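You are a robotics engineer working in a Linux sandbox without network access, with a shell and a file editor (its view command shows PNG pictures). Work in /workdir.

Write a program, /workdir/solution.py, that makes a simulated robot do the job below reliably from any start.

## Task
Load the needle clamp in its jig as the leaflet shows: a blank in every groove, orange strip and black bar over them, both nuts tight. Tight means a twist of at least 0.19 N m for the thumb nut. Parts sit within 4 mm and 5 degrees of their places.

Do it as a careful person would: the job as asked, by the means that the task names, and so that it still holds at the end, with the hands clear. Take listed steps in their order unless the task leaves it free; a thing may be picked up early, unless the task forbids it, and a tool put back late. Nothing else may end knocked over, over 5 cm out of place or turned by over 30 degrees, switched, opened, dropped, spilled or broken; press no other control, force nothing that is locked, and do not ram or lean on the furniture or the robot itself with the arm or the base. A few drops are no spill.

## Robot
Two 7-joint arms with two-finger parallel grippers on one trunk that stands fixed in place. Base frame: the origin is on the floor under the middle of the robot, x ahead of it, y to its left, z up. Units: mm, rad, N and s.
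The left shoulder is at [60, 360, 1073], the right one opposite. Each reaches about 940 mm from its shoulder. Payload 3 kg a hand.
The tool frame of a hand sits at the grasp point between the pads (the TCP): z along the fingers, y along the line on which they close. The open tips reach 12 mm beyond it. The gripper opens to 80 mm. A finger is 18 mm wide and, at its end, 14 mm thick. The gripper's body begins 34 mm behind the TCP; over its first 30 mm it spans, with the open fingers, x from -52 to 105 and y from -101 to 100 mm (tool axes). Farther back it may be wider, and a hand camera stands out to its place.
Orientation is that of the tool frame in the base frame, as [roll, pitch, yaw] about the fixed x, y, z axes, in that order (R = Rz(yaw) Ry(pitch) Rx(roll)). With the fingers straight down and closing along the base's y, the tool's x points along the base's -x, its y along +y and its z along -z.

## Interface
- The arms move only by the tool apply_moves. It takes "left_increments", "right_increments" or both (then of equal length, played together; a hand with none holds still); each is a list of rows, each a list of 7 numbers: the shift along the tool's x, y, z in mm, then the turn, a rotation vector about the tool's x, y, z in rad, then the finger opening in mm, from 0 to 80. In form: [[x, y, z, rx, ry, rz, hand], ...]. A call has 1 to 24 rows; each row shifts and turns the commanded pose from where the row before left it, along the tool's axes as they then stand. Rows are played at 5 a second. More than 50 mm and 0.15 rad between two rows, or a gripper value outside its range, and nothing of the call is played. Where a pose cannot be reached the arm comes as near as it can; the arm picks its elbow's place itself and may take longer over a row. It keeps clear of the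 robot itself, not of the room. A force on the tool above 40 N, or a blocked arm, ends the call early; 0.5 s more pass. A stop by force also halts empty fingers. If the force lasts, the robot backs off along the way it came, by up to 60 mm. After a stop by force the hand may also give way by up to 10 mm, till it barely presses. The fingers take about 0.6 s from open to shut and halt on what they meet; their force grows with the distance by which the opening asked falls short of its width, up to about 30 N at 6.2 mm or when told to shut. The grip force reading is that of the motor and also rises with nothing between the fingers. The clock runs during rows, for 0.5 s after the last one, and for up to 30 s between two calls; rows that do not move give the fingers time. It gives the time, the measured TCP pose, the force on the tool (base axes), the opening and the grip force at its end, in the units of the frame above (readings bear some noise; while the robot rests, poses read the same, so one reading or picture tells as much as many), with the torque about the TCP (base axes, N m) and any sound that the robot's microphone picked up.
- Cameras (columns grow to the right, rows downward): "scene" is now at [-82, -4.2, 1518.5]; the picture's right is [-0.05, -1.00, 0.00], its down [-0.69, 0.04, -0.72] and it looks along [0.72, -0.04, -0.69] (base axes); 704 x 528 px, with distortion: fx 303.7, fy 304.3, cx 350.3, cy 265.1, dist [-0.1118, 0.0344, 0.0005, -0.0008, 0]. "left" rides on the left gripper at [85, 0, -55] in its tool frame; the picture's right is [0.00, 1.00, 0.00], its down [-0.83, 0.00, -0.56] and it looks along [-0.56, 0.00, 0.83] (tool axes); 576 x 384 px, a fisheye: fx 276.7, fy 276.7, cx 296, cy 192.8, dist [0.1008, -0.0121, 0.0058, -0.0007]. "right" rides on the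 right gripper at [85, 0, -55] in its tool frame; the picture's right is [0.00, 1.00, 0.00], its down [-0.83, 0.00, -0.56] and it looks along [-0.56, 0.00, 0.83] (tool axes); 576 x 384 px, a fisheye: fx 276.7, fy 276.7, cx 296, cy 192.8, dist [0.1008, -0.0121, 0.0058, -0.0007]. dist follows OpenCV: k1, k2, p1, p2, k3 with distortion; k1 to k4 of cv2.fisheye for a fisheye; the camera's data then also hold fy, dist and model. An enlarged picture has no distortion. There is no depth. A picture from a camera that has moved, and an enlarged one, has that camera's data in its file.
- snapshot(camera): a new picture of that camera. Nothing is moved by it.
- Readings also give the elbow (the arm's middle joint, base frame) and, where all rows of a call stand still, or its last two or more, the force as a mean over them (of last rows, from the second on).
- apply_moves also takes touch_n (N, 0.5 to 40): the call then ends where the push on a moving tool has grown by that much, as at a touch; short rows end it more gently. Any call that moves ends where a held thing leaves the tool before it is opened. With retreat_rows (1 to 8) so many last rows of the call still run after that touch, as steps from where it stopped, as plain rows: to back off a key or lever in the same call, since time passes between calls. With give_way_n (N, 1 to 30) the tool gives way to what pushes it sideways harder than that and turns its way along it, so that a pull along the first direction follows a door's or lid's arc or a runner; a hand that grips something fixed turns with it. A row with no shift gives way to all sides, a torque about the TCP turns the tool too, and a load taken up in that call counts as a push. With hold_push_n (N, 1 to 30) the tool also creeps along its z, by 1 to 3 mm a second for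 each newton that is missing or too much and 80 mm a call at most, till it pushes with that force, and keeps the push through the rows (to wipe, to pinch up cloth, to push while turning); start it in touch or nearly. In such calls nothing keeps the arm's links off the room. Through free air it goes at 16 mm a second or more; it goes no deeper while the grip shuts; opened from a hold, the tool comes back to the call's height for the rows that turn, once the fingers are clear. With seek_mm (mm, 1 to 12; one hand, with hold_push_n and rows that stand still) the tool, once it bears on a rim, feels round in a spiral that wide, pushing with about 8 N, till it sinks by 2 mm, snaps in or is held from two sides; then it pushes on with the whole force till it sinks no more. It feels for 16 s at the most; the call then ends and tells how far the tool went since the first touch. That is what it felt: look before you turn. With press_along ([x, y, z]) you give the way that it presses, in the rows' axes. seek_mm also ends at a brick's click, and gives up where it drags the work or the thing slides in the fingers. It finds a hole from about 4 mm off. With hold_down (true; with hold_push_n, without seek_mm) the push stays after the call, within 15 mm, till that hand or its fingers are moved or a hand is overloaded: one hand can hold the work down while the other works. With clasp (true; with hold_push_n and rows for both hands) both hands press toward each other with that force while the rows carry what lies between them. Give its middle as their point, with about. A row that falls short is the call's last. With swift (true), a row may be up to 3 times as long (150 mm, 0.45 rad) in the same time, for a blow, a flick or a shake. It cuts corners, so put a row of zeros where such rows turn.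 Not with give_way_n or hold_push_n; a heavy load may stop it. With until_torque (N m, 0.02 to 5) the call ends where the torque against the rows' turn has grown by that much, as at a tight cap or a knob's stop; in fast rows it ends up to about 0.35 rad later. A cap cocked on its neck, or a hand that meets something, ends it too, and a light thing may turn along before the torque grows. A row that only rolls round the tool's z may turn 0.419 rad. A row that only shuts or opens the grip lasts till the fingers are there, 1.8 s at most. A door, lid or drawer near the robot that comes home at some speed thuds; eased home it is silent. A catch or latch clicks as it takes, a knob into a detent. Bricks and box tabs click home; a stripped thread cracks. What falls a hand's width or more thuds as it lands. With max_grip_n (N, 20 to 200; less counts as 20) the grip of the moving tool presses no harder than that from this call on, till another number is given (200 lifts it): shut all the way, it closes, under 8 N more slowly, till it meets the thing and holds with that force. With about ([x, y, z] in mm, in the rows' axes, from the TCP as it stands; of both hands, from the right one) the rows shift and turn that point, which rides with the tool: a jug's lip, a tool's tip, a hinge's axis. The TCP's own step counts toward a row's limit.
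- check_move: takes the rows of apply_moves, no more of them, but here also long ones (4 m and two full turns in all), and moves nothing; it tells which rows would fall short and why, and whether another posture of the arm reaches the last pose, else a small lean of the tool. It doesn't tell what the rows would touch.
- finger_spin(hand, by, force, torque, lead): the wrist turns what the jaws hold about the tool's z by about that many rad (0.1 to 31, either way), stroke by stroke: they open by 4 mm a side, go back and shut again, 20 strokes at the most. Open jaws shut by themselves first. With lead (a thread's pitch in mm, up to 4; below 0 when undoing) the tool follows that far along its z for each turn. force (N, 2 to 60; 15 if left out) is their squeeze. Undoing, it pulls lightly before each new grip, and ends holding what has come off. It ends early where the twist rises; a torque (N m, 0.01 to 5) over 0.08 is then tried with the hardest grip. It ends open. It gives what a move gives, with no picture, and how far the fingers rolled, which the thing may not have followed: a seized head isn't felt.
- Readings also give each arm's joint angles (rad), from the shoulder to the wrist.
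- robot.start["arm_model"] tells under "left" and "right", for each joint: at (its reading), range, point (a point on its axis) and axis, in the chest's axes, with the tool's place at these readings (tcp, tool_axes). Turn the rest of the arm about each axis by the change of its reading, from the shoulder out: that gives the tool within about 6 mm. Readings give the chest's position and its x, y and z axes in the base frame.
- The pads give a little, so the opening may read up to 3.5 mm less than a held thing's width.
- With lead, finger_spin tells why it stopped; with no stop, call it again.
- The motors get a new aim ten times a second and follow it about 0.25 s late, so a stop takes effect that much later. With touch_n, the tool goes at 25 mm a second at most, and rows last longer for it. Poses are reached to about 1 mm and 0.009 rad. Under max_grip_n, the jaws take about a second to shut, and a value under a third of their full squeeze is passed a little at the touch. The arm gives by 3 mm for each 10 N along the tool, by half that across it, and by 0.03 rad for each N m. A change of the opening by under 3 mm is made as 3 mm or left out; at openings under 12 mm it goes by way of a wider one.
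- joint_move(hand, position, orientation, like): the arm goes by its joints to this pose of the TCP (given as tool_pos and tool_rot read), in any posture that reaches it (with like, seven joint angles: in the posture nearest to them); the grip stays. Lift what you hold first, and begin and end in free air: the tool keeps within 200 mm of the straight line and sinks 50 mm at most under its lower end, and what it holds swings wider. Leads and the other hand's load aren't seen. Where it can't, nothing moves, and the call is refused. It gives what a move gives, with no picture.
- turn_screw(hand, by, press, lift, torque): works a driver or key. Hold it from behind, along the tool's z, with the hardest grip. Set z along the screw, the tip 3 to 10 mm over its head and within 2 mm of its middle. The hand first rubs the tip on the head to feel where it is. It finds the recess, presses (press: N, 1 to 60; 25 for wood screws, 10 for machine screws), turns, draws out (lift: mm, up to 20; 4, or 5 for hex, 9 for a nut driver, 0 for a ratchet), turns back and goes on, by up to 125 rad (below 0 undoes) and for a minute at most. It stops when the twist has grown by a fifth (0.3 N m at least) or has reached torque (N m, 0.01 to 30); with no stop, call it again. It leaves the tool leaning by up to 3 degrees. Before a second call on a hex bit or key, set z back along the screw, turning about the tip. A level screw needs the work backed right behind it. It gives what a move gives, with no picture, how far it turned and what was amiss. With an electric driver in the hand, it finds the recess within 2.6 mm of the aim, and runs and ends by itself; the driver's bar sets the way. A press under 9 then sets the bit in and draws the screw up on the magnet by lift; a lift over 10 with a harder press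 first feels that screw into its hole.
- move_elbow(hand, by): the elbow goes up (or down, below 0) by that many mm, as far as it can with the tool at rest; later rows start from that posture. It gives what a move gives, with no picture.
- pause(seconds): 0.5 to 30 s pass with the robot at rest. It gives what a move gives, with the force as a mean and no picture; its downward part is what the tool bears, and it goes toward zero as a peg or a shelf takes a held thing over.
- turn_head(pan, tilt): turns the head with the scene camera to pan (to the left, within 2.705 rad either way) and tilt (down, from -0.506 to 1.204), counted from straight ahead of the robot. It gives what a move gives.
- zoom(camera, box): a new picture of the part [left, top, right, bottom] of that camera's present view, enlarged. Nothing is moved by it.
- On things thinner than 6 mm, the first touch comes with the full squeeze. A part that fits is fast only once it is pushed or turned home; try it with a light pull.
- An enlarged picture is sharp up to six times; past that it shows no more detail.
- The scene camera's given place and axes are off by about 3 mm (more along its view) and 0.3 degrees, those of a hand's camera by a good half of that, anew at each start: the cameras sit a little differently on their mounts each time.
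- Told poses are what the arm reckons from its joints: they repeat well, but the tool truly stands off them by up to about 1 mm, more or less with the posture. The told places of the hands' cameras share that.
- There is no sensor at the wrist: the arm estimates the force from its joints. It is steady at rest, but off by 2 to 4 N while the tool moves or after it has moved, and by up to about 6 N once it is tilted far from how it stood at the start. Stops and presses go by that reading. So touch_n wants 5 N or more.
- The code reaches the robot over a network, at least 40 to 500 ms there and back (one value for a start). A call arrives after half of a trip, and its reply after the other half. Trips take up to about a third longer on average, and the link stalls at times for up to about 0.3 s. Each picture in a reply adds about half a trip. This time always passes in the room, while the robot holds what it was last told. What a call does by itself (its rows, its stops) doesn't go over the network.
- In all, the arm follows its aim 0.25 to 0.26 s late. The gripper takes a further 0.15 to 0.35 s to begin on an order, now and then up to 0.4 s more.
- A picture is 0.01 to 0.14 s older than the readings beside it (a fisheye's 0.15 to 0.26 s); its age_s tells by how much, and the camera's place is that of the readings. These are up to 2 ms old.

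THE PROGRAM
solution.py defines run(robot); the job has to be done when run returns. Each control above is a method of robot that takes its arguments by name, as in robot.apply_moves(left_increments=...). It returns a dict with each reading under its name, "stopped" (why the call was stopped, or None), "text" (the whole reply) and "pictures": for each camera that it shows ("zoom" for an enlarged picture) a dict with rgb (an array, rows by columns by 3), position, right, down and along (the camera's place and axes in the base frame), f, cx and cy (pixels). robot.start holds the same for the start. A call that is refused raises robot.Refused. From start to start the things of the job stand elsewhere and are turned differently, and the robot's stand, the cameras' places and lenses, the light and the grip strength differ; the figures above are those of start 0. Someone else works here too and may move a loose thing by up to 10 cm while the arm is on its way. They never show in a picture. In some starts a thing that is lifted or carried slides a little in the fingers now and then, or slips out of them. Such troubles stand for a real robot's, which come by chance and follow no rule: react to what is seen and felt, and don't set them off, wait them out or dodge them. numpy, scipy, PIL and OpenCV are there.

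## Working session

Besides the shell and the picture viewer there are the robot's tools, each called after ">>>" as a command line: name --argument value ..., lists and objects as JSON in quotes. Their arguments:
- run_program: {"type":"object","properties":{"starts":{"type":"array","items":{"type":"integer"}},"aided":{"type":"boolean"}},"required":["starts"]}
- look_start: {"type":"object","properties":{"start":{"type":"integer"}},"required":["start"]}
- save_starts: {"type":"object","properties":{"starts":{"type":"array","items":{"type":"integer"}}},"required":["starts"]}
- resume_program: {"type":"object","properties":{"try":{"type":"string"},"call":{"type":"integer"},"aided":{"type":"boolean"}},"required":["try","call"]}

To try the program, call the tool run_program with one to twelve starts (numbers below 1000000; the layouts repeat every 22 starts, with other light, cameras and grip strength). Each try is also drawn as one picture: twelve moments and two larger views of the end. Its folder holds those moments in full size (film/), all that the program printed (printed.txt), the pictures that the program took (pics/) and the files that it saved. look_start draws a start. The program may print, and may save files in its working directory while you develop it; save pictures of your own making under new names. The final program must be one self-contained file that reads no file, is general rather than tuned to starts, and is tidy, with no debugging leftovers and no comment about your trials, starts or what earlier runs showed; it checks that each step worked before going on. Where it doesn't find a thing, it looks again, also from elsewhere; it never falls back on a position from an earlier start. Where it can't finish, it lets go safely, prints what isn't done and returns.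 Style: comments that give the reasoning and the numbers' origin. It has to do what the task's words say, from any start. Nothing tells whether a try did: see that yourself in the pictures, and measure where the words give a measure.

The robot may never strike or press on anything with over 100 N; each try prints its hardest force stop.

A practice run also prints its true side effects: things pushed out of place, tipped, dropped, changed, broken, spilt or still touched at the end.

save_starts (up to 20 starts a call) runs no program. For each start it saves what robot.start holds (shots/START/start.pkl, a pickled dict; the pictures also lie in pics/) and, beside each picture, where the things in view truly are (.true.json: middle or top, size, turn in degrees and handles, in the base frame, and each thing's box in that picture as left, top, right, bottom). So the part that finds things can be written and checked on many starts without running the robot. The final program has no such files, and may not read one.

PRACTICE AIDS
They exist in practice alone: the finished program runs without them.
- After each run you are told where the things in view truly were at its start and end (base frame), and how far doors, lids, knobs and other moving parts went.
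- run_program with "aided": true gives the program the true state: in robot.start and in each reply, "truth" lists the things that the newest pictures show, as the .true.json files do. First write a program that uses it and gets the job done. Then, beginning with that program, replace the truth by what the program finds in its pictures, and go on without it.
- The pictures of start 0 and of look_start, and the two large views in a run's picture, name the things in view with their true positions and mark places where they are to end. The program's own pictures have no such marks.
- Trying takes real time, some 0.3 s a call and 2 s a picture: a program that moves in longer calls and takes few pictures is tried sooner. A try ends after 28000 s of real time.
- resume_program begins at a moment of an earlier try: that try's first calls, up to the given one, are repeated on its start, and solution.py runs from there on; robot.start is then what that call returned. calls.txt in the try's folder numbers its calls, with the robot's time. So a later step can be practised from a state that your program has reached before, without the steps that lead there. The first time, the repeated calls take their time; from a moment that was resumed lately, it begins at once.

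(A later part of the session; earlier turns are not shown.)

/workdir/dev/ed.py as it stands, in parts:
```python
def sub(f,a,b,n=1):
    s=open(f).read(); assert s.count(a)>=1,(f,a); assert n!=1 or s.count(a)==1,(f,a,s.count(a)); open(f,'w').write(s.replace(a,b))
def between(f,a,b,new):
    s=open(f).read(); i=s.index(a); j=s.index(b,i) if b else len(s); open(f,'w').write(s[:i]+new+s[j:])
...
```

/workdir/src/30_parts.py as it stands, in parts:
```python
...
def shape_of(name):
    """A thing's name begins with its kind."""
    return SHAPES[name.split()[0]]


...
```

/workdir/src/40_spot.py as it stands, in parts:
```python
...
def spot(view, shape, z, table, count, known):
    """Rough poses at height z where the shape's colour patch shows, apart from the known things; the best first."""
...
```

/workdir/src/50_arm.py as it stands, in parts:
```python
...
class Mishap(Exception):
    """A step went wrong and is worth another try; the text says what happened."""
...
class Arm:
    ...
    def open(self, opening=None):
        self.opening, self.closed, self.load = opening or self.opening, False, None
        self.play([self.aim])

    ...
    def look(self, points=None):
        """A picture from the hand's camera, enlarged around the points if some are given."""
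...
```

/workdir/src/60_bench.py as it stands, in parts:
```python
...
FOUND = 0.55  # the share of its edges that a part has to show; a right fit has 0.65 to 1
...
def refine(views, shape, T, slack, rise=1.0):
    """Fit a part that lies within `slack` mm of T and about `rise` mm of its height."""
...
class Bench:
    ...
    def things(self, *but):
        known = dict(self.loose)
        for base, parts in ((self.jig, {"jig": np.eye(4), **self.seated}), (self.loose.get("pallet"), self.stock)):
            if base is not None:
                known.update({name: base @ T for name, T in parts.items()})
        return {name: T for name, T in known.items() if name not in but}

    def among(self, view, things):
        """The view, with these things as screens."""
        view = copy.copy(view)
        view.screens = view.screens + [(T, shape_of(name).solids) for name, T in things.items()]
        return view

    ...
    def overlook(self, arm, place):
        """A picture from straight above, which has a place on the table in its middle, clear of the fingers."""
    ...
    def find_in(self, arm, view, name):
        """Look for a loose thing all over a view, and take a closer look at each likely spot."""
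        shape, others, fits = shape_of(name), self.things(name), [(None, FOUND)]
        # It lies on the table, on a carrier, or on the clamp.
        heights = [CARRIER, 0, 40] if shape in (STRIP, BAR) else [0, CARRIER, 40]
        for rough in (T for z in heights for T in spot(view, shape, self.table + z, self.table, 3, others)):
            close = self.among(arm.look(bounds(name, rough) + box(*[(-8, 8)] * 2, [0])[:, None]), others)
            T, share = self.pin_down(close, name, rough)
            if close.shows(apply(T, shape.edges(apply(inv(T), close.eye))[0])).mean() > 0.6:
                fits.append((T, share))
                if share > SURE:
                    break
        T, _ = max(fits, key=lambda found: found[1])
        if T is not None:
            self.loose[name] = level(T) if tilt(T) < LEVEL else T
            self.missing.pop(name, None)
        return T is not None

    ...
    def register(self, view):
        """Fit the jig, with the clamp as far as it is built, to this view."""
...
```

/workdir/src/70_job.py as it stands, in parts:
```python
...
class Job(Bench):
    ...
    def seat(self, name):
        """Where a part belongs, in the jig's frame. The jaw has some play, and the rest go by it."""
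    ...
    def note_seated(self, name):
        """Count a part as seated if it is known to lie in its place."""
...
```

```bash
cd /workdir && cat src/70_job.py
```

```text
# ---------------------------------------------------------------------------
# Grasps, in the frame of the part, each list with the best first.
# ---------------------------------------------------------------------------

NUT_OPENING = 38
BLANK_OPENING, BLANK_RELEASE = 10, 7


def flat_opening(name):
    return round(width_of(name) + 11)


@functools.lru_cache(None)
def flat_grasps(name):
    """Ways to hold the jaw, the strip or the bar across its width.

    Near the middle its weight doesn't twist it. The nod lifts the camera, so that a stud or
    a hole comes into view, and, like the cant, brings the wrist nearer to the shoulder.
    """
    middle, heights = (0, [2.0]) if name == "jaw" else (15, [-1.0, 1.0] if name == "strip" else [0.5, 1.2, 3.0])
    ways = itertools.product((-1, 1), span(60, 15), (10, 20, 27), (0, 2, 4, 7, 10, 14), heights)
    ways = sorted(ways, key=lambda w: 5 * w[0] + abs(w[1] - middle) / 6 + abs(w[2] - 27) / 6 + w[3] + w[4])
    return [tips_at(grasp((0, -side * along, 0), 90 * side, nod, -side * cant), height, width_of(name))
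            for side, along, nod, cant, height in ways]


@functools.lru_cache(None)
def blank_grasps():
    """Ways to take a blank. A finger is too thick to fit between two of them, so the hand cants
    toward the side that is free. The tips reach as far below its middle as there is room for."""
    ways = itertools.product((-4, 0, 3, -8, -20, -32, 20), (14, 17, 20, 5), (27, 25, 23, 12, 0, -12, -25),
                             (4.5, 3.5, 2.0, 1.0))
    ways = sorted(ways, key=lambda w: abs(w[0] + 4) / 4 + abs(w[1] - 14) / 2 - 3 * w[3]
                  + (abs(w[2] - 27) if w[3] > 3 else abs(w[2])) / 2)
    return [turn(X, -cant * DEG) @ tips_at(grasp((along, 0, 0), 0, -nod), -depth, 0) for along, nod, cant, depth in ways]


@functools.lru_cache(None)
def far_nut_grasps():
    """Ways to take a nut that lies far off: with the fingertips, the hand leaning, its camera on top."""
    ways = itertools.product(span(90, 10), range(5, 50, 5), (0, 3))
    ways = sorted(ways, key=lambda w: abs(w[0]) / 4 + abs(w[1] - 28) + 6 * w[2])
    return [tips_at(grasp((0, 0, 0), 180 + yaw, nod) @ shift(x=-out, z=-6.5 - out / 2), 2.0, NUT_OPENING)
            for yaw, nod, out in ways]


# The tips end level with the wheel's underside, so that they stay off the bar when the nut is down.
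NUT_GRASP = tips_at(grasp((0, 0, 0), 0), 3.5, NUT_OPENING)


# ---------------------------------------------------------------------------
# The job.
# ---------------------------------------------------------------------------

NUTS = ("nut 0", "nut 1")
TIGHT = 0.19  # N m, as the task asks
DOWN_AT = 1.2  # mm: a nut on the bar shows within 0.6 of it


def in_groove(k):
    return f"blank in groove {k}"


class Job(Bench):
    def __init__(self, robot):
        super().__init__(robot)
        self.twist = dict.fromkeys(NUTS, 0.0)  # the most that each nut has taken

    def seat(self, name):
        """Where a part belongs, in the jig's frame. The jaw has some play, and the rest go by it."""
        jaw = self.seated.get("jaw", np.eye(4))
        if name == "jaw":
            return np.eye(4)
        if name in NUTS:
            return jaw @ shift(*STUDS[NUTS.index(name)], STRIP_SEAT + STRIP_THICK + BAR_THICK)
        return jaw @ shift(x=STUDS[0, 0], z=STRIP_SEAT + (name == "bar") * STRIP_THICK)

    def put_aside(self, name, grasps, opening):
        """Move a thing to the free table in front of the jig."""
        spot_in_front = inv(level(self.jig)) @ self.free_spot(name)

        def there():
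            return level(self.jig) @ spot_in_front

        def clear(arm):
            ends = [(self.loose[name], Relief(self.table, self.things())),
                    (there(), Relief(self.table, {**self.things(), name: there()}))]
            return self.clear_grasp(arm, grasps, opening, ends)

        def plan():
            G = clear(arm)
            if G is None:
                raise Mishap(f"there is no room to take the {name}")
            return G

        arm = next((arm for arm in self.arms_for(self.loose[name][:3, 3]) if clear(arm) is not None), self.right)
        self.take(arm, name, opening, plan)
        self.set_down(arm, there())
        if shape_of(name) is NUT:
            self.look_again(arm.look(bounds(name, there())), name)

    # -- The jaw, the strip and the bar -------------------------------------

    def note_seated(self, name):
        """Count a part as seated if it is known to lie in its place."""
        T = inv(self.jig) @ self.loose[name]
        if name != "jaw" and abs(heading(T)) > np.pi / 2:  # either way round will do
            T = T @ turn(Z, np.pi)
            self.loose[name] = self.jig @ T
        # The pocket has 2.6 mm of play. A part that has missed it, or a stud, lies 8 mm too high or more.
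        if (np.abs(bounds(name, T) - bounds(name, self.seat(name))) < (3, 3, 5)).all():
            self.seated[name] = flat((*T[:2, 3], self.seat(name)[2, 3]), heading(T))
            del self.loose[name]
        return name in self.seated

    def flat_grasp(self, name, grasps, taken_at=None):
        """The first of the grasps with which the right hand can bring the part to its seat, or None."""
        # The strip and the bar can be let go from higher up: the studs lead them.
        there = raised(self.jig @ self.seat(name), 0 if name == "jaw" else 8)
        ends = [(there, Relief(self.table, {**self.things(), name: there}))]
        if taken_at is not None:
            ends.append((taken_at, Relief(self.table, self.things())))
        return self.clear_grasp(self.right, grasps, flat_opening(name), ends)

    def see_held(self, arm):
        """Find the held part and the jig in one picture, so that the camera's own errors drop out.

        Gives the part's pose. It can slide and turn between the pads.
        """
        view, shape, spread = arm.look(), shape_of(arm.load), [1, 3, 2, 0.04, 0.03, 0.01]
        T, share = fit([view], shape, view.hand @ arm.held, spread, 2.0)
        if share < SURE:
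            slid = search([view], shape, view.hand @ arm.held, grid_moves(y=(12, 1), z=(8, 1), rx=(0.2, 0.0125)), 0.7)
            T, share = max((T, share), fit([view], shape, slid, spread, 2.0), key=lambda found: found[1])
        if share < FOUND:
            raise Mishap(f"the {arm.load} has shifted in the fingers")
        arm.held = inv(view.hand) @ T
        self.register(self.among(view, {arm.load: T}))
        return T

    def set_flat(self, arm):
        """Carry the part over its seat, line it up by eye, lower it and let go."""
        name, misses = arm.load, 0
        # It hovers 7 mm over what it has to find: the pocket's blocks or the studs.
        hover = (8 if name == "jaw" else STUD_TOP) + 7 - self.seat(name)[2, 3]
        self.travel(arm, raised(self.jig @ self.seat(name) @ inv(arm.held), hover))
        for _ in range(2 * TRIES):
            T = self.see_held(arm)
            # A tilt about its length is the hand's cant, which is needed to reach.
            seat = self.jig @ self.seat(name)
            seat = seat @ turn(Y, rotvec(inv(seat) @ T)[1])
            goal = seat @ inv(T) @ arm.pose
            off = np.abs(bounds(name, raised(seat, hover)) - bounds(name, T)).max(0)
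            if misses == 2 or off[2] > 20 or not arm.reaches(raised(goal, -4) @ shift(z=-4)):
                break
            arm.correct(raised(goal, hover))
            if (off > (1.0, 1.0, 3.0)).any():
                continue
            if name != "jaw":  # the far finger has to stay over the jaw's teeth, which are 20 mm high
                goal = max(goal, tips_at(goal, self.jig[2, 3] + 21, arm.width), key=lambda G: G[2, 3])
            # The lead-ins rub with a few N, so it takes a little more to count as a touch.
            arm.feel(raised(arm.aim, goal[2, 3] - arm.pose[2, 3] - (2 if name == "jaw" else 0)), TOUCH + 2)
            if arm.pose[2, 3] < goal[2, 3] + 3:
                self.missing[name] = self.jig @ self.seat(name)
                arm.open()
                arm.rise(70)
                return
            misses += 1
            arm.rise(goal[2, 3] + hover - arm.pose[2, 3])
        raise Mishap(f"the {name} won't go into its place as it is held")

    def install(self, name):
        """Bring the jaw, the strip or the bar from where it lies to its place, and look that it is there."""
        def plan():
            G = self.flat_grasp(name, flat_grasps(name), self.loose[name])
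            if G is None:
                raise Mishap(f"there is no room to take the {name}")
            return G

        self.find(name)
        if self.note_seated(name):
            return
        if self.flat_grasp(name, flat_grasps(name), self.loose[name]) is None:
            self.put_aside(name, flat_grasps(name), flat_opening(name))
        self.take(self.right, name, flat_opening(name), plan)
        self.set_flat(self.right)
        view, seat = self.right.look(), self.jig @ self.seat(name)
        self.register(self.among(view, {name: seat}))
        T, share = fit([self.among(view, self.things("jig", "jaw"))], shape_of(name), self.jig @ self.seat(name),
                       [1, 1, 2, 0.02, 0.02, 0.01], 2.0)
        self.loose[name] = T
        if share < FOUND or not self.note_seated(name):
            del self.loose[name]
            raise Mishap(f"the {name} doesn't lie in its place")
        del self.missing[name]

    # -- The blanks ---------------------------------------------------------

    def groove(self, k):
        return self.jig @ self.seated["jaw"] @ pose(BLANK_SEAT + Y * GROOVES[k])

    def empty_grooves(self):
        return [k for k in range(len(GROOVES)) if in_groove(k) not in self.seated]

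    def gleams_in(self, view, k):
        # The stretch between the comb and the jaw has the dark plate behind it.
        return gleam(view, self.groove(k), -42, 5) > GLEAMS

    def inspect_grooves(self, arm):
        """Look which grooves have a blank. From two sides, one that lies too high shows out of line."""
        filled = np.ones(len(GROOVES), bool)
        for side in (arm.sign, -arm.sign):
            view = self.overlook(arm, apply(self.jig, (-37, 90 * side, 0)))
            self.register(view)
            filled &= [self.gleams_in(view, k) for k in range(len(GROOVES))]
        for k in range(len(GROOVES)):
            self.seated.pop(in_groove(k), None)
            if filled[k]:
                self.seated[in_groove(k)] = inv(self.jig) @ self.groove(k)

    def release_pose(self, arm, k, held, relief):
        """Where the hand lets a blank go over groove k: as low as the neighbours allow. None if nowhere."""
        ways = []
        for cant in (27, 24, 21, 18, 12, 6, 0):
            goal = self.groove(k) @ turn(X, -cant * DEG) @ inv(unrolled(held, -Z))
            drop = max(0.8, 0.5 - relief.gap(apply(goal, hand_cloud(BLANK_RELEASE))))
            # The teeth are 8 mm high, and lead it from about there.
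            if drop < 12 and arm.reaches(goal) and arm.reaches(raised(goal, 40)):
                ways.append((drop + cant / 20, raised(goal, drop)))
        return min(ways, key=lambda way: way[0])[1] if ways else None

    def blank_grasp(self, arm, name, k):
        """The hand's pose for taking this blank to groove k, or None."""
        T, relief = self.things()[name], Relief(self.table, self.things(name))
        for G in blank_grasps():
            if self.clear_grasp(arm, [G], BLANK_OPENING, [(T, relief)]) is not None \
                    and self.release_pose(arm, k, inv(G), relief) is not None:
                return T @ G
        return None

    def take_blank(self, arm, name, k):
        """Pick a blank up: one of the pallet's stock, or one that lies loose."""
        def plan(name):
            goal = self.blank_grasp(arm, name, k)
            if goal is None:
                raise Mishap("there is no room to take the next blank")
            return goal

        arm.opening, arm.closed = BLANK_OPENING, False
        self.travel(arm, raised(plan(name), 35))
        view = arm.look()
        if name in self.stock:
            self.look_again(view, "pallet")
            self.loose["blank"] = self.loose["pallet"] @ self.stock.pop(name)
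        was = self.missing["blank"] = self.loose.pop("blank")
        T, share = refine_blank(view, was)
        if share < FOUND:
            raise Mishap("the next blank is not where it should be")
        self.loose["blank"] = unrolled(T)
        self.grab(arm, "blank", plan("blank"))

    def set_blank(self, arm, k):
        """Carry the blank to groove k, let it go there, and look that it lies in it."""
        def plan():
            goal = self.release_pose(arm, k, arm.held, Relief(self.table, self.things()))
            if goal is None:
                raise Mishap("the blank can't be put into its groove as it is held")
            return goal

        # From this height its near end shows against the dark plate, and tells if it has slid.
        self.travel(arm, raised(plan(), 25))
        view = arm.look()
        self.register(self.among(view, {"blank": view.hand @ arm.held}))
        T, share = refine_blank(view, view.hand @ arm.held, 10)
        if share > FOUND:
            arm.held = arm.held @ shift(x=(inv(view.hand @ arm.held) @ T)[0, 3])
        goal = plan()
        arm.correct(raised(goal, 12))
        if arm.feel(goal @ inv(arm.pose) @ arm.aim) and arm.pose[2, 3] > goal[2, 3] + 4:
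            raise Mishap("the blank met something on its way into the groove")
        self.missing["blank"] = self.groove(k)
        arm.open(BLANK_RELEASE)
        arm.rise(40)
        view = arm.look()
        self.register(view)
        if not self.gleams_in(view, k):
            raise Mishap("the blank doesn't lie in its groove")
        self.seated[in_groove(k)] = inv(self.jig) @ self.groove(k)
        del self.missing["blank"]

    def load_blank(self):
        """Fill the first empty groove. Both rows are worked from one end, so the hand has a free side to cant to."""
        if "blank" in self.missing and "blank" not in self.loose:
            # One that has gone astray may lie in the way of the others, or in a groove after all.
            self.inspect_grooves(self.left)
            if len(self.empty_grooves()) > len(self.stock):
                place = self.missing["blank"][:3, 3]
                self.find_in(self.left, self.overlook(self.left, place), "blank")
            self.missing.pop("blank", None)
        if not self.empty_grooves():
            return
        name = "blank" if "blank" in self.loose or not self.stock else list(self.stock)[-1]
        self.find("pallet" if name in self.stock else name)
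        k = self.empty_grooves()[0]
        arm = self.left if self.blank_grasp(self.left, name, k) is not None else self.right
        self.take_blank(arm, name, k)
        self.set_blank(arm, k)

    def cover_blanks(self):
        """See to it that each groove has its blank, and only then lay the strip over them."""
        self.find("strip")
        if self.note_seated("strip"):
            return
        # Dropped on the jig, it may hide the blanks, or be in their way if some are still to go in.
        x, y, _ = apply(inv(self.jig) @ self.loose["strip"], underside("strip")).T
        if ((x > -115) & (x < (30 if self.empty_grooves() else -30)) & (np.abs(y) < 100)).any():
            self.put_aside("strip", flat_grasps("strip"), flat_opening("strip"))
            self.inspect_grooves(self.left)
        for _ in self.empty_grooves():
            self.persist(self.load_blank)
        self.inspect_grooves(self.left)
        if self.empty_grooves():
            raise Mishap("a groove is without its blank")
        self.install("strip")

    # -- The nuts -----------------------------------------------------------

    def spinner(self, name):
        """The arm that can stand most nearly upright over this nut's stud, and its pose there."""
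        place = apply(self.jig @ self.seat(name), NUT_GRASP[:3, 3])
        for lean in np.arange(0, 8, 0.5) * DEG:
            for arm in self.arms_for(place):
                T = pointing(place, 0, lean * unit((place - arm.shoulder)[:2]))
                if arm.reaches(T):
                    return arm, T
        raise Stuck("a stud is out of reach")

    def nut_grasp(self, arm, name, grasps, things):
        T = self.loose[name] = self.loose[name] @ turn(Z, -heading(self.loose[name]))  # it is round
        return self.clear_grasp(arm, grasps, NUT_OPENING, [(T, Relief(self.table, things))])

    def fetch_nut(self, name):
        """Bring a nut to where it can be taken from straight above, unless it is there or on its stud."""
        if name in self.seated:
            return
        self.find(name)
        if "bar" in self.seated and norm((inv(self.jig @ self.seat(name)) @ self.loose[name])[:2, 3]) < 4:
            self.seated[name] = raised(self.seat(name), STUD_OUT - NUT_BORE)
            del self.loose[name]
        elif self.nut_grasp(self.spinner(name)[0], name, [NUT_GRASP], self.things()) is None:
            self.put_aside(name, far_nut_grasps(), NUT_OPENING)

    def fetch_nut_early(self, name):
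        """Fetch a nut now if the clamp will stand in the hand's way to it later."""
        self.find(name)
        later = {**self.things(), **{part: self.jig @ self.seat(part) for part in ("jaw", "strip", "bar")}}
        now, then = (self.nut_grasp(self.right, name, far_nut_grasps(), things) for things in (self.things(), later))
        if now is not None and then is None:
            self.fetch_nut(name)

    def see_nut(self, arm, name, near, rise):
        """Find a nut and its stud in one picture. Gives the nut's place in the frame of its seat."""
        view = arm.look()
        T, share = refine([view], NUT, near, 3, rise)
        if share < FOUND:
            raise Mishap(f"{name} doesn't show as it should")
        self.register(self.among(view, {"nut": T}))
        return (inv(self.jig @ self.seat(name)) @ T)[:3, 3]

    def start_nut(self, name):
        """Take a nut, line it up with its stud by eye, set it over the stud's tip and give it two turns."""
        def plan():
            if self.nut_grasp(arm, name, [NUT_GRASP], self.things()) is None:
                raise Mishap(f"there is no room to take {name}")
            return NUT_GRASP

        arm, upright = self.spinner(name)
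        self.take(arm, name, NUT_OPENING, plan)
        self.travel(arm, raised(upright, STUD_OUT + 17))
        for _ in range(2 * TRIES):
            place = self.see_nut(arm, name, arm.pose @ arm.held, 2.0)
            off = -self.jig[:3, :3] @ (place * (1, 1, 0))
            # Friction makes the arm overshoot small steps, so it gets a little less than the whole.
            arm.move(shift(*0.8 * off[:2]) @ arm.aim)
            if norm(off) < 1.0:
                start = arm.pose[2, 3]
                arm.feel(raised(arm.aim, STUD_OUT - NUT_BORE - 4 - place[2]))
                if place[2] + arm.pose[2, 3] - start < STUD_OUT - NUT_BORE + 2:
                    self.seated[name] = raised(self.seat(name), STUD_OUT - NUT_BORE - 2)
                    arm.spin(2)
                    return
                arm.rise(start - arm.pose[2, 3])
        raise Mishap(f"{name} won't go over its stud")

    def nut_height(self, name):
        """Look how high over the bar a nut stands on its stud."""
        arm, upright = self.spinner(name)
        arm.opening, arm.closed = NUT_OPENING, False
        self.travel(arm, raised(upright, 25))
        self.missing[name] = self.jig @ self.seated.pop(name)
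        height = max(self.see_nut(arm, name, self.missing[name], 4.0)[2], 0)
        self.seated[name] = raised(self.seat(name), height)
        del self.missing[name]
        return height

    def straddle(self, name):
        """Lower the open fingers round a nut on its stud. Gives the arm."""
        arm, upright = self.spinner(name)
        goal = raised(upright, self.seated[name][2, 3] - self.seat(name)[2, 3])
        if arm.feel(goal) and arm.pose[2, 3] > goal[2, 3] + 3:
            raise Mishap(f"the fingers met something on their way to {name}")
        return arm

    def run_down(self, name):
        """Screw a nut down onto the bar: a mm for each turn, and half a turn more."""
        self.fetch_nut(name)
        if name not in self.seated:
            self.start_nut(name)
        height = self.nut_height(name)
        for _ in range(TRIES):
            # The hand wanders off the nut by about a mm in 2.5 turns, and is then centred anew.
            turns = min(height + 0.5, 2.5)
            hard = self.straddle(name).spin(turns)
            before, height = height, self.nut_height(name)
            if height < DOWN_AT and (hard or turns > before):
                return
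            if height > DOWN_AT and before - height < turns / 3:
                self.straddle(name).spin(-1)  # a turn back lets a thread that has run askew drop in
                break
        raise Mishap(f"{name} doesn't go down its thread")

    def wring(self, arm):
        """Turn the nut on with the hardest grip, till the pads slip. Gives the twist that it took."""
        # The wrist's own friction adds about 0.1 N m to the reading, so it first rolls the same way, empty.
        arm.move(arm.aim @ turn(Z, -45 * DEG))
        idle = arm.twists(15).mean()
        arm.shut()
        # A nut that is down is tight 20 degrees later, and the pads' hold on its knurl peaks every 30.
        twists = arm.twists(30) - idle
        arm.open()
        # Each step's reading is off by some 0.06 N m, and a peak is five steps wide.
        return np.convolve(twists, np.ones(5) / 5, "valid").max()

    def tighten(self, name):
        for _ in range(TRIES):
            if name not in self.seated or self.nut_height(name) > DOWN_AT:
                self.run_down(name)
            arm = self.straddle(name)
            self.twist[name] = max(self.twist[name], self.wring(arm))
            if self.twist[name] > TIGHT + 0.02:  # that much is for the scatter that is left
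                return
            arm.spin(1)

    # -- The whole ----------------------------------------------------------

    def work(self):
        self.persist(self.survey)
        for name in NUTS:
            self.persist(self.fetch_nut_early, name)
        self.persist(self.install, "jaw")
        self.persist(self.cover_blanks)
        self.persist(self.install, "bar")
        # Both nuts are run down before either gets its last twist, so that the bar presses evenly.
        for step, names in ((self.fetch_nut, NUTS), (self.run_down, NUTS), (self.tighten, NUTS[::-1])):
            for name in names:
                self.persist(step, name)
        self.persist(self.inspect_grooves, self.right)  # this fits the jaw, the strip and the bar, too

    def stand_back(self):
        for arm in (self.left, self.right):
            self.park(arm)

    def undone(self):
        parts = ["jaw", *map(in_groove, range(len(GROOVES))), "strip", "bar", *NUTS]
        return [f"{name} is not in place" for name in parts if name not in self.seated] \
            + [f"{name} is not tight" for name in NUTS if self.twist[name] < TIGHT]


def run(robot):
    job = Job(robot)
    for stage in (job.work, functools.partial(job.persist, job.stand_back)):
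        try:
            stage()
        except Stuck as stuck:
            print(f"Stopped: {stuck}.")
    if job.undone():
        print(f"Not done: {'; '.join(job.undone())}.")
    else:
        print("The clamp is loaded. The nuts took {:.2f} and {:.2f} N m.".format(*job.twist.values()))
```

```bash
cd /workdir && sed -n 100,128p src/60_bench.py; ls dev; cat dev/build.py dev/ed.py dev/off.py dev/t1.py dev/t2.py; cat dev/tail.py 2>/dev/null
```

```text
                mask = cv2.fillConvexPoly(np.zeros((long, wide), np.uint8), outline - (x, y), 1)
                points = np.argwhere(mask.T) + (x, y) + AREA[0]
                top = apply(T, Z * corners[:, 2].max())
                cells = self.cells(points)
                self.heights[cells] = np.maximum(self.heights[cells], top[2] - (points - top[:2]) @ T[:2, 2] / T[2, 2])
        disc = cv2.getStructuringElement(cv2.MORPH_ELLIPSE, (2 * abs(margin) + 1,) * 2)
        self.heights = (cv2.dilate if margin > 0 else cv2.erode)(self.heights, disc)

    def cells(self, points):
        return tuple(np.clip(np.rint(points[:, :2] - AREA[0]).astype(int), 0, np.array(self.heights.shape) - 1).T)

    def gap(self, points):
        """How far these points can sink before one of them touches."""
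        return (points[:, 2] - self.heights[self.cells(points)]).min()

    def settle(self, name, T, eye):
        """The pose in which a thing rests, its middle as low as can be, on the line of sight to T."""
        points, sight = underside(name), T[:3, 3] - eye
        rows = np.column_stack([np.ones(len(points)), points[:, :2], -points[:, :2]])
        for _ in range(3):
            needed = self.heights[self.cells(apply(level(T), points))] - points[:, 2]
            # The unknowns are its height and its slopes up and down; a slope costs a little.
            z, *slopes = linprog([1, 2, 2, 2, 2], -rows, -needed).x
            along_x, along_y = np.arctan(np.subtract(slopes[:2], slopes[2:]))
            T = flat(eye + sight * (z - eye[2]) / sight[2], heading(T)) @ turn(Y, -along_x) @ turn(X, along_y)
        return T


# ---------------------------------------------------------------------------
build.py
dv.py
ed.py
ev1.py
ik.py
lib0.py
log.sh
m_bl.py
m_exp.py
m_flats.py
m_nut.py
m_nut2.py
m_scan.py
m_survey.py
m_tq.py
meas.py
mont.py
off.py
src_v1
src_v2
t1.py
t2.py
tail.py
"""build.py [dev [main-file] [state.pkl]]: make solution.py from src/, with or without the logging tail."""
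import sys,glob,base64
src=''.join(open(f).read() for f in sorted(glob.glob('/workdir/src/*.py'))).rstrip()+'\n'
if len(sys.argv)>1:
    src+='\n\n'+open('/workdir/dev/tail.py').read()
    for a in sys.argv[2:]:
        if a.endswith('.pkl'): src+='\n_STATE=%r\n'%base64.b64encode(open(a,'rb').read())
        else: src+='\n'+open(a).read()
open('/workdir/solution.py','w').write(src)
compile(src,'solution.py','exec'); print(len(src.splitlines()),'lines')
def sub(f,a,b,n=1):
    s=open(f).read(); assert s.count(a)>=1,(f,a); assert n!=1 or s.count(a)==1,(f,a,s.count(a)); open(f,'w').write(s.replace(a,b))
def between(f,a,b,new):
    s=open(f).read(); i=s.index(a); j=s.index(b,i) if b else len(s); open(f,'w').write(s[:i]+new+s[j:])
G,V,P,S,A,B,J=['/workdir/src/'+x for x in '10_geometry.py 20_vision.py 30_parts.py 40_spot.py 50_arm.py 60_bench.py 70_job.py'.split()]
exec(open('/workdir/dev/dv.py').read())
import time
def offjob(pkl):
    st=pickle.load(open(pkl,'rb')); job=Job.__new__(Job); st.pop('_n')
    for side in('left','right'):
        a=Arm.__new__(Arm); a.__dict__.update(st.pop('_'+side)); a.reply={side+'_grip_width':80.0}; setattr(job,side,a)
    job.__dict__.update(st); return job
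exec(open('/workdir/dev/off.py').read())
job=offjob('runs/020_start9/state_204_cover_blanks.pkl'); arm=job.right
for n in (207,214,221,228):
    v=arm.view(callpic('020_start9',n)); z=arm.view(callpic('020_start9',n+1)); others=job.things('strip')
    for h in (20,0,40):
        t=time.time()
        for rough in spot(v,STRIP,job.table+h,job.table,3,others):
            T,q=job.pin_down(job.among(z,others),'strip',rough); print(n,h,show(rough),'->',show(T),'%.2f'%q,'%.1fs'%(time.time()-t))
exec(open('/workdir/dev/off.py').read())
import re
# re-fit all plank fits that were good or were seat checks
for d in sorted(glob.glob('/workdir/runs/02[04]*')):
    run=os.path.basename(d); F=pickle.load(open(d+'/fits.pkl','rb')); done=set()
    L=open(d+'/log.txt').read()
    for i,(vs,nm,T,q) in enumerate(F):
        n,fix=vs[0]
        if nm not in('STRIP','BAR') or (n,nm) in done: continue
        check=i>0 and F[i-1][1]=='shape' and F[i-1][0][0][0]==n
        held=i+1<len(F) and F[i+1][1]=='shape' and F[i+1][0][0][0]==n
        if not(check or held): continue
        done.add((n,nm)); sh=globals()[nm]
        arm=Arm.__new__(Arm); arm.side='right'; arm.fix=fix; arm.reply={'right_grip_width':39 if check else 27}
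        v=arm.view(callpic(run,n))
        if check:
            jig=F[i-1][2]; seat=jig@shift(x=-9,z=15.2+6*(nm=='BAR'))
            v.screens.append((jig,JAW.solids))
            T1,q1=fit([v],sh,seat,[1,1,0,0,0,0.01],1.5); T2,q2=fit([v],sh,T1,[1,1,2,.02,.02,0.01],1.0)
            print(run,n,nm,'seat old %.2f'%q,'held-z',(inv(seat)@T1)[:2,3],'%.2f'%q1,'free',show(inv(seat)@T2),'%.2f'%q2)
        else:
            T1,q1=fit([v],sh,T,[1, 3, 2, 0.04, 0.03, 0.01],2.0)
            print(run,n,nm,'   held old %.2f'%q,show(inv(T)@T1),'%.2f'%q1)
import pickle as _pk, base64 as _b64, time as _time, sys as _sys
np.set_printoptions(precision=2,suppress=True,linewidth=200)
_LOG=open('log.txt','w'); _print=print
def log(*a,**k): _print(*a,file=_LOG,flush=True,**k)
def print(*a): log('!!',*a); _print('#%d'%_N[0],*a)
note=print
_STATE=None; _N=[0]; _FITS=[]; _PICS=[]; _T0=_time.time()
def _show(T): return '%s %s'%(T[:3,3],rotvec(T)/DEG)
def _name(shape):
    for k,v in globals().items():
        if v is shape and k.isupper(): return k
    return 'shape'
class _Spy:
    def __init__(s,r): s._r=r; s.start=r.start; s.Refused=r.Refused
    def __getattr__(s,n):
        f=getattr(s._r,n)
        def g(**k):
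            r=f(**k); _N[0]+=1
            for p in r.get('pictures',{}).values(): p['n']=_N[0]; _PICS.append(_N[0])
            if n not in('zoom','snapshot','check_move','pause'):
                h=k.get('hand') or ('left' if 'left_increments' in k else 'right')
                o={a:b for a,b in k.items() if not a.endswith('increments') and a!='hand'}
                log('#%d t%.0f %s %s rows%d %s -> %s w%.1f g%.0f F%s %s'%(_N[0],r['t'],n[:6],h[0],len(k.get(h+'_increments',[])),o or '',np.array(r[h+'_tool_pos']),r[h+'_grip_width'],r[h+'_gripper_force'],np.array(r[h+'_contact_force']),(r['stopped'] or '')[:230]),'q',np.round(r[h+'_joint angles'],1))
                extra=[l for l in r['text'].split('\n') if not l.startswith(('t:','left_','right_','chest','head'))]
                if n not in('apply_moves','pause') or 'reach' in r['text'] or 'sound' in r['text'] or 'hold_push_n' in k or 'until_torque' in k: log('    TEXT',' | '.join(extra)[:700],'torque',r[h+'_ft_torque'])
                if r['stopped'] and 'changed by as much' not in r['stopped'] and 'twist at' not in r['stopped']: note(h,r['stopped'][:150])
                if 'reach' in r['text']: note('reach')
                if 'sound' in r['text']: note([l for l in r['text'].split('\n') if 'sound' in l])
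            if 'truth' in r: _TRUTH[0]=r['truth']
            return r
        return g
_TRUTH=[None]
def _truth():
    t=_TRUTH[0]
    if t: log('   TRUTH','; '.join('%s %s y%s t%s'%(x['name'][-6:],x['centre'],x['yaw'],x['tilt']) for x in (t['things'] if isinstance(t,dict) else t)))
_vinit=View.__init__
def _vi(s,picture,fix=np.eye(4)):
    _vinit(s,picture,fix); s.n=picture.get('n',0); s.fix=fix
View.__init__=_vi
_fit=fit
def fit(views,shape,T,spread,reach=1.5):
    T1,q=_fit(views,shape,T,spread,reach)
    if not _QUIET[0]:
        log('   fit',_name(shape),[v.n for v in views],_show(T1),'q%.2f'%q,'moved',(inv(T)@T1)[:3,3])
    _FITS.append(([(v.n,v.fix) for v in views],_name(shape),T1,q))
    return T1,q
_QUIET=[False]
def _save(job,tag):
    st={k:v for k,v in job.__dict__.items() if k not in('robot','left','right','arms')}
    for a in (job.left,job.right):
        d={k:v for k,v in a.__dict__.items() if k not in('robot','reply')}
        d['lens']=dict(d['lens'],rgb=np.zeros((384,576,3),np.uint8)[:1,:1]); st['_'+a.side]=d
    st['_n']=_N[0]
    _pk.dump(st,open('state_%03d_%s.pkl'%(_N[0],tag),'wb')); log('== checkpoint',tag,'call',_N[0],'real %.0f s'%(_time.time()-_T0))
def _load(robot):
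    st=_pk.loads(_b64.b64decode(_STATE)); job=Job.__new__(Job); _N[0]=st.pop('_n')
    for side in('left','right'):
        a=Arm.__new__(Arm); a.__dict__.update(st.pop('_'+side)); a.robot=robot; a.reply=robot.start
        a.lens['rgb']=np.zeros((384,576,3),np.uint8); setattr(job,side,a)
    job.__dict__.update(st); job.robot=robot
    if 'left_tool_pos' not in robot.start:
        job.left.reply=job.right.reply=robot.pause(seconds=0.5)
    return job
def _wrap(name):
    f=getattr(Job,name)
    def g(self,*a,**k):
        tag=name+''.join('_'+str(x).replace(' ','') for x in a if isinstance(x,(str,int,np.integer)))
        _save(self,tag); return f(self,*a,**k)
    setattr(Job,name,g)
for _n in ('install','load_blank','fetch_nut','run_down','tighten','cover_blanks'):
    if hasattr(Job,_n): _wrap(_n)
def _tap(owner,name,fmt):
    f=getattr(owner,name) if owner else globals()[name]
    def g(*a,**k):
        r=f(*a,**k); log('   '+name,fmt(r,*a)); return r
    setattr(owner,name,g) if owner else globals().__setitem__(name,g)
_tap(Job,'see_nut',lambda r,*a:r)
_tap(Job,'see_held',lambda r,s,arm:_show(arm.held))
_tap(Bench,'find_in',lambda r,s,arm,v,name:(name,v.n,r,_show(s.loose[name]) if r else ''))
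_tap(Job,'gleams_in',lambda r,s,v,k:'%d %.2f'%(k,gleam(v,s.groove(k),-42,5)))
_tap(Arm,'twists',lambda r,*a:r)
_tap(Job,'wring',lambda r,*a:r)
_run=globals().get('run')
def _main(robot): _run(robot)
def run(robot):
    try: _main(_Spy(robot))
    finally:
        _pk.dump(_FITS,open('fits.pkl','wb')); _pk.dump(_PICS,open('pics.pkl','wb')); log('real %.0f s, cpu %.0f s'%(_time.time()-_T0,_time.process_time()))
```

```bash
cd /workdir && cat dev/dv.py; ls runs | tail -20; nproc; python dev/build.py dev && python dev/t2.py
```

```text
import glob,json,pickle,sys,os
import numpy as np, cv2
_src=''.join(open(f).read() for f in sorted(glob.glob('/workdir/src/*.py')))
exec(compile(_src,'solution','exec'),globals())
np.set_printoptions(precision=2,suppress=True,linewidth=160)
def callpic(run,n):
    d=glob.glob(f'/workdir/runs/{run}*')[0]; ns=pickle.load(open(d+'/pics.pkl','rb'))
    fs=sorted(glob.glob(d+'/pics/*_*.png'),key=lambda f:int(os.path.basename(f).split('_')[0]))[-len(ns):]
    return loadpic(run,os.path.basename(fs[ns.index(n)])[:-4])
def loadpic(run,n):
    f=glob.glob(f'/workdir/runs/{run}*/pics/{n:03d}_*.json')[0] if isinstance(n,int) else glob.glob(f'/workdir/runs/{run}*/pics/{n}.json')[0]
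    d={k:(np.array(v) if isinstance(v,list) else v) for k,v in json.load(open(f)).items()}
    d['rgb']=cv2.imread(f[:-4]+'png')[...,::-1].copy(); return d
def overlay(view,*pairs,k=1):
    im=np.clip(view.rgb,0,255).astype('u1')[...,::-1].copy()
    if k!=1: im=cv2.resize(im,None,fx=k,fy=k,interpolation=cv2.INTER_CUBIC)
    for (shape,T),col in zip(pairs,[(0,255,0),(255,0,255),(0,255,255),(255,255,0)]*9):
        P,_=shape.edges(apply(inv(T),view.eye)); P=apply(T,P); P=P[view.shows(P)]
        for u in view.project(P): cv2.circle(im,tuple(np.rint(((u+.5)*k-.5)*16).astype(int)),14,col,-1,cv2.LINE_AA,4)
    return im
def mont(ims,cols,out='/workdir/pics/m.png',scale=1):
    h=max(i.shape[0] for i in ims); w=max(i.shape[1] for i in ims)
    g=np.zeros(((len(ims)+cols-1)//cols*h,cols*w,3),np.uint8)
    for k,i in enumerate(ims): g[k//cols*h:k//cols*h+i.shape[0],k%cols*w:k%cols*w+i.shape[1]]=i
    if scale!=1: g=cv2.resize(g,None,fx=scale,fy=scale,interpolation=cv2.INTER_AREA)
    cv2.imwrite(out,g)
def toolT(d,h):
    return pose(d[h+'_tool_pos'],Rotation.from_euler('xyz',d[h+'_tool_rot']).as_rotvec())
def show(T): return '%s %s'%(T[:3,3],rotvec(T)/DEG)
def fitsheet(run,ns,cols=3,out='/workdir/pics/m.png',k=1,plain=False,scale=1,last=3):
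    """overlay the fits made on pictures ns of a run"""
    d=glob.glob(f'/workdir/runs/{run}*')[0]; F=pickle.load(open(d+'/fits.pkl','rb')); ims=[]
    for n in ns:
        pic=callpic(run,n); mine=[(dict(vs)[n],nm,T,q) for vs,nm,T,q in F if n in dict(vs)]
        v=View(pic,mine[0][0] if mine else np.eye(4))
        mine=[m for m in mine if m[1] in globals()][-last:]
        im=overlay(v,*([] if plain else [(globals()[nm],T) for _,nm,T,q in mine]),k=k)
        cv2.putText(im,f'{n} '+' '.join(f'{nm}:{q:.2f}' for _,nm,T,q in mine),(3,14),0,0.45,(0,255,255),1); ims.append(im)
    mont(ims,cols,out,scale)
017_start26
017_start7
017_start8
017_start9
018_start1
019_start1
020_start2
020_start22
020_start25
020_start3
020_start8
020_start9
021_start26
022_start0
023_start0
024_start25
024_start26
024_start3
024_start8
024_start9
2
1817 lines
020_start2 228 STRIP    held old 0.99 [ 0.01  0.53 -1.51] [ 0.26 -0.01  0.02] 0.94
020_start2 230 STRIP    held old 0.97 [ 0.01  0.82 -1.35] [-0.07 -0.11 -0.  ] 0.90
020_start2 235 STRIP seat old 0.89 held-z [-0.59  1.53] 1.00 free [-0.58  2.03 -1.96] [ 0.3  -0.01 -0.02] 1.00
020_start2 243 BAR    held old 1.00 [ 0.06  0.45 -1.23] [0.24 0.11 0.02] 1.00
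020_start2 248 BAR seat old 0.97 held-z [-0.04  1.25] 0.98 free [-0.07  1.53 -2.48] [ 1.13  0.06 -0.27] 0.98
020_start22 219 STRIP    held old 0.98 [-0.    0.66 -1.53] [ 0.15 -0.13 -0.  ] 0.94
020_start22 221 STRIP    held old 0.99 [-0.01  0.65 -1.45] [0.11 0.04 0.01] 0.94
020_start22 226 STRIP seat old 0.73 held-z [-0.38  0.28] 1.00 free [-0.38  0.74 -1.02] [-0.28 -0.   -0.26] 1.00
020_start22 234 BAR    held old 0.98 [ 0.05  0.42 -1.1 ] [0.21 0.   0.02] 0.99
020_start22 236 BAR    held old 0.98 [ 0.05  0.41 -0.96] [ 0.14 -0.04  0.02] 0.99
020_start22 241 BAR seat old 0.94 held-z [-0.1   0.02] 0.98 free [-0.15  0.4  -2.22] [ 0.65 -0.01  0.07] 0.95
024_start25 191 STRIP    held old 0.99 [ 0.  -0.3  0.6] [-0.   -0.04  0.  ] 0.94
024_start25 193 STRIP    held old 0.98 [ 0.01 -0.18  0.8 ] [-0.18 -0.03  0.01] 0.94
024_start25 198 STRIP seat old 0.79 held-z [-0.77  1.25] 0.97 free [-0.8   2.08 -0.44] [-0.9   0.03 -0.33] 0.96
024_start25 206 BAR    held old 0.95 [-0.02 -0.07 -0.01] [0.13 0.06 0.02] 0.94
024_start25 208 BAR    held old 0.97 [-0.03 -0.1   0.26] [ 0.02 -0.02  0.02] 0.97
024_start25 213 BAR seat old 0.92 held-z [-0.13  0.17] 0.97 free [-0.27  0.71 -3.42] [ 1.12  0.06 -0.16] 0.97
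024_start26 186 STRIP    held old 1.00 [ 0.   -0.31  0.65] [-0.01 -0.07  0.  ] 0.94
024_start26 188 STRIP    held old 0.99 [-0.   -0.28  0.7 ] [-0.07 -0.05 -0.  ] 0.94
024_start26 193 STRIP seat old 0.79 held-z [-0.38  0.06] 0.44 free [-0.38 -0.17 -0.98] [-0.75  0.06 -0.14] 0.76
024_start26 201 BAR    held old 0.95 [ 0.05 -0.01 -0.26] [ 0.32 -0.23  0.03] 0.98
024_start26 203 BAR    held old 0.96 [ 0.02 -0.03 -0.01] [ 0.17 -0.29  0.01] 0.98
024_start26 208 BAR seat old 0.84 held-z [0.35 0.82] 0.97 free [ 0.27  1.53 -3.45] [0.82 0.09 0.08] 0.99
024_start26 226 BAR    held old 0.94 [ 0.07  0.13 -0.36] [ 0.05 -0.04  0.01] 0.95
024_start26 228 BAR    held old 0.67 [-0.03 -0.96  0.25] [0.16 0.06 0.03] 0.47
024_start26 230 BAR    held old 0.67 [-0.04  0.02  0.22] [-0.11  0.17  0.  ] 0.50
024_start26 232 BAR    held old 0.67 [-0.02 -0.11  0.14] [0.04 0.1  0.01] 0.50
024_start26 236 BAR    held old 0.96 [ 0.03 -0.22  0.24] [ 0.12 -0.4   0.03] 0.98
024_start26 238 BAR    held old 0.70 [-0.06 -0.72  0.12] [0.35 0.35 0.04] 0.85
024_start26 243 BAR seat old 0.69 held-z [0.55 0.03] 0.96 free [ 0.49  0.61 -3.6 ] [ 0.9   0.11 -0.05] 0.94
024_start3 191 STRIP    held old 0.99 [-0.01 -0.25  0.6 ] [-0.05 -0.   -0.01] 0.90
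024_start3 196 STRIP seat old 0.49 held-z [-0.21 -0.65] 0.89 free [-0.2   0.23 -2.2 ] [-0.52 -0.04  0.27] 0.98
024_start3 291 STRIP    held old 0.60 [-0.   -0.    0.45] [ 0.24 -0.01  0.01] 0.10
024_start3 293 STRIP    held old 0.77 [ 0.   -0.    0.53] [ 0.17 -0.    0.  ] 0.10
024_start3 295 STRIP    held old 0.72 [-0.   -0.    0.78] [-0.07 -0.01  0.  ] 0.10
024_start3 299 STRIP    held old 0.64 [-0.01 -0.    0.79] [-0.1  -0.02 -0.  ] 0.10
024_start3 303 STRIP    held old 0.66 [-0.01 -0.    0.85] [-0.15 -0.02 -0.01] 0.10
024_start8 193 STRIP    held old 0.99 [ 0.01 -0.28  0.6 ] [-0.    0.04  0.  ] 0.89
024_start8 195 STRIP    held old 0.98 [ 0.01 -0.24  0.74] [-0.11 -0.01  0.  ] 0.81
024_start8 200 STRIP seat old 0.62 held-z [ 0.48 -0.87] 0.96 free [ 0.47 -0.24 -1.77] [-0.34  0.02  0.18] 0.99
024_start8 208 BAR    held old 0.93 [-0.08 -0.69  0.25] [0.93 0.14 0.1 ] 0.93
024_start8 210 BAR    held old 0.92 [-0.1  -0.6   0.39] [0.71 0.21 0.08] 0.94
024_start8 212 BAR    held old 0.92 [-0.11 -0.6   0.46] [0.65 0.32 0.07] 0.94
024_start8 214 BAR    held old 0.94 [-0.11 -0.59  0.36] [0.72 0.38 0.08] 0.94
024_start8 219 BAR seat old 0.87 held-z [0.05 0.75] 0.89 free [ 0.01  1.71 -3.68] [ 0.48 -0.05  0.34] 0.93
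024_start9 191 STRIP    held old 0.99 [-0.01 -0.28  0.57] [ 0.01 -0.11 -0.01] 0.86
024_start9 193 STRIP    held old 0.99 [-0.01 -0.26  0.71] [-0.06  0.   -0.  ] 0.85
024_start9 198 STRIP seat old 1.00 held-z [0.14 0.1 ] 0.99 free [ 0.14  0.54 -1.4 ] [-0.44  0.04  0.3 ] 0.99
024_start9 206 BAR    held old 0.97 [-0.03 -0.11  0.  ] [0.18 0.04 0.02] 0.96
024_start9 208 BAR    held old 0.97 [-0.05 -0.16  0.24] [0.1  0.01 0.02] 0.96
024_start9 213 BAR seat old 0.84 held-z [0.07 0.47] 0.97 free [ 0.01  1.1  -2.8 ] [ 0.49 -0.17  0.38] 0.96
```

```bash
cd /workdir && cat > /tmp/e1.py <<'EOF'
exec(open('dev/ed.py').read())
between(J,'''        view, seat = self.right.look(), self.jig @ self.seat(name)
''','''    # -- The blanks''','''        view = self.overlook(self.right, self.missing[name][:3, 3])
        self.register(self.among(view, {name: self.missing[name]}))
        self.loose[name], share = refine([self.among(view, self.things("jig"))], shape_of(name),
                                         self.jig @ self.seat(name), 3, rise=2.0)
        if share < FOUND or not self.note_seated(name):
            del self.loose[name]
            raise Mishap(f"the {name} doesn't lie in its place")
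        del self.missing[name]

''')
sub(B,'''        for rough in (T for z in heights for T in spot(view, shape, self.table + z, self.table, 3, others)):
''','''        spots = (T for z in heights for T in spot(view, shape, self.table + z, self.table, 3, others))
        for rough in itertools.chain([self.missing[name]] if shape.ends and name in self.missing else [], spots):
''')
EOF
python /tmp/e1.py; grep -n "#19[5-9]\|#20[0-5] " runs/024_start3/log.txt | cut -c1-170; grep -n "find_in" runs/024_start3/log.txt runs/024_start26/log.txt runs/024_start25/log.txt| cut -c1-200; ls runs/024_start3/*.pkl runs/024_start26/*.pkl runs/024_start25/*.pkl | grep -v load_blank
```

```text
300:#195 t394 apply_ r rows3  -> [807.7 -34.7 856.2] w39.3 g0 F[ 0.  -0.7  1.3]  q [ 0.4  1.1 -0.1  0.9  0.6  1.   1.6]
305:#197 t401 apply_ r rows24  -> [699.4 -41.2 855.5] w79.6 g0 F[ 1.4 -2.3 -0.4]  q [ 0.4  0.7  0.1  1.8  0.1  0.3 -0.5]
306:#198 t406 apply_ r rows22  -> [719.4 -49.6 854.7] w79.6 g0 F[ 0.7 -0.5  0.4]  q [ 0.5  0.7 -0.1  1.8 -0.9  0.2 -1.8]
324:#204 t423 apply_ r rows24  -> [ 499.1 -189.   946.6] w79.6 g0 F[ 0.2 -1.3  0.1]  q [ 0.6 -0.1 -0.3  2.7 -0.7  0.2 -0.2]
325:#205 t427 apply_ r rows15  -> [ 499.1 -330.4 1039.3] w79.6 g0 F[ 1.1 -0.2  1.7]  q [ 0.5 -0.4 -0.5  2.7 -0.4  0.7  0.3]
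runs/024_start3/log.txt:15:   find_in ('pallet', 13, True, '[678.56 232.23 739.92] [ 0.    0.   32.07]')
runs/024_start3/log.txt:22:   find_in ('jaw', 15, True, '[ 599.56 -355.29  739.92] [0.   0.   7.61]')
runs/024_start3/log.txt:29:   find_in ('rest', 15, False, '')
runs/024_start3/log.txt:34:   find_in ('strip', 15, True, '[ 723.27 -356.91  760.63] [ 0.    0.   -0.37]')
runs/024_start3/log.txt:55:   find_in ('bar', 15, True, '[ 783.48 -358.34  759.79] [1.32 0.08 0.15]')
runs/024_start3/log.txt:58:   find_in ('nut 0', 15, True, '[ 893.35 -271.82  739.92] [ 0.  0. -0.]')
runs/024_start3/log.txt:61:   find_in ('nut 1', 15, True, '[ 846.49 -295.22  739.92] [ 0.  0. -0.]')
runs/024_start3/log.txt:323:   find_in ('strip', 199, True, '[805.74 -62.38 776.88] [ 9.07 -3.38  3.  ]')
runs/024_start3/log.txt:496:   find_in ('strip', 267, True, '[807.72 -45.74 773.59] [-6.13 -8.04 -0.31]')
runs/024_start26/log.txt:15:   find_in ('pallet', 13, True, '[743.04 280.5  740.37] [ 0.    0.   -8.17]')
runs/024_start26/log.txt:22:   find_in ('jaw', 15, True, '[ 632.96 -376.14  740.37] [  0.    0.  -11.9]')
runs/024_start26/log.txt:31:   find_in ('rest', 15, False, '')
runs/024_start26/log.txt:36:   find_in ('strip', 15, True, '[ 736.95 -356.29  761.16] [0.   0.   5.38]')
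runs/024_start26/log.txt:41:   find_in ('bar', 15, True, '[ 796.55 -351.67  760.84] [0.   0.   5.88]')
runs/024_start26/log.txt:44:   find_in ('nut 0', 15, True, '[ 879.48 -310.02  740.37] [ 0.  0. -0.]')
runs/024_start26/log.txt:47:   find_in ('nut 1', 15, True, '[ 928.62 -275.59  740.37] [ 0.  0. -0.]')
runs/024_start26/log.txt:338:   find_in ('bar', 211, True, '[805.99 -47.05 777.63] [-2.1  -0.45 -0.57]')
runs/024_start26/log.txt:392:   find_in ('bar', 246, True, '[806.11 -49.62 777.58] [ 0.    0.   -0.09]')
runs/024_start25/log.txt:15:   find_in ('pallet', 13, True, '[677.7  232.7  740.52] [ 0.    0.   32.16]')
runs/024_start25/log.txt:22:   find_in ('jaw', 15, True, '[ 598.93 -356.26  740.51] [0.   0.   7.56]')
runs/024_start25/log.txt:29:   find_in ('rest', 15, False, '')
runs/024_start25/log.txt:34:   find_in ('strip', 15, True, '[ 723.55 -357.58  760.11] [ 0.    0.   -1.54]')
runs/024_start25/log.txt:55:   find_in ('bar', 15, True, '[ 784.36 -358.8   758.92] [ 0.    0.   -2.72]')
runs/024_start25/log.txt:58:   find_in ('nut 0', 15, True, '[ 892.46 -273.73  740.52] [ 0.  0. -0.]')
runs/024_start25/log.txt:65:   find_in ('nut 1', 15, True, '[ 845.41 -297.13  740.52] [ 0.  0. -0.]')
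runs/024_start25/log.txt:368:   find_in ('bar', 216, True, '[807.75 -49.41 771.68] [ 0.    0.   -0.17]')
runs/024_start25/fits.pkl
runs/024_start25/pics.pkl
runs/024_start25/state_029_install_jaw.pkl
runs/024_start25/state_042_cover_blanks.pkl
runs/024_start25/state_179_install_strip.pkl
runs/024_start25/state_198_install_bar.pkl
runs/024_start25/state_213_install_bar.pkl
runs/024_start25/state_225_fetch_nut_nut0.pkl
runs/024_start25/state_236_fetch_nut_nut1.pkl
runs/024_start25/state_247_fetch_nut_nut0.pkl
runs/024_start25/state_247_run_down_nut0.pkl
runs/024_start25/state_269_fetch_nut_nut1.pkl
runs/024_start25/state_269_run_down_nut1.pkl
runs/024_start25/state_299_tighten_nut1.pkl
runs/024_start25/state_454_tighten_nut0.pkl
runs/024_start26/fits.pkl
runs/024_start26/pics.pkl
runs/024_start26/state_024_install_jaw.pkl
runs/024_start26/state_037_cover_blanks.pkl
runs/024_start26/state_174_install_strip.pkl
runs/024_start26/state_193_install_bar.pkl
runs/024_start26/state_208_install_bar.pkl
runs/024_start26/state_243_install_bar.pkl
runs/024_start26/state_247_fetch_nut_nut0.pkl
runs/024_start26/state_258_fetch_nut_nut1.pkl
runs/024_start26/state_269_fetch_nut_nut0.pkl
runs/024_start26/state_269_run_down_nut0.pkl
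runs/024_start26/state_293_fetch_nut_nut1.pkl
runs/024_start26/state_293_run_down_nut1.pkl
runs/024_start26/state_320_tighten_nut1.pkl
runs/024_start26/state_371_tighten_nut0.pkl
runs/024_start3/fits.pkl
runs/024_start3/pics.pkl
runs/024_start3/state_027_install_jaw.pkl
runs/024_start3/state_042_cover_blanks.pkl
runs/024_start3/state_179_install_strip.pkl
runs/024_start3/state_196_cover_blanks.pkl
runs/024_start3/state_211_install_strip.pkl
runs/024_start3/state_220_cover_blanks.pkl
runs/024_start3/state_227_install_strip.pkl
runs/024_start3/state_236_cover_blanks.pkl
runs/024_start3/state_243_install_strip.pkl
runs/024_start3/state_252_cover_blanks.pkl
runs/024_start3/state_259_install_strip.pkl
runs/024_start3/state_264_cover_blanks.pkl
runs/024_start3/state_279_install_strip.pkl
```

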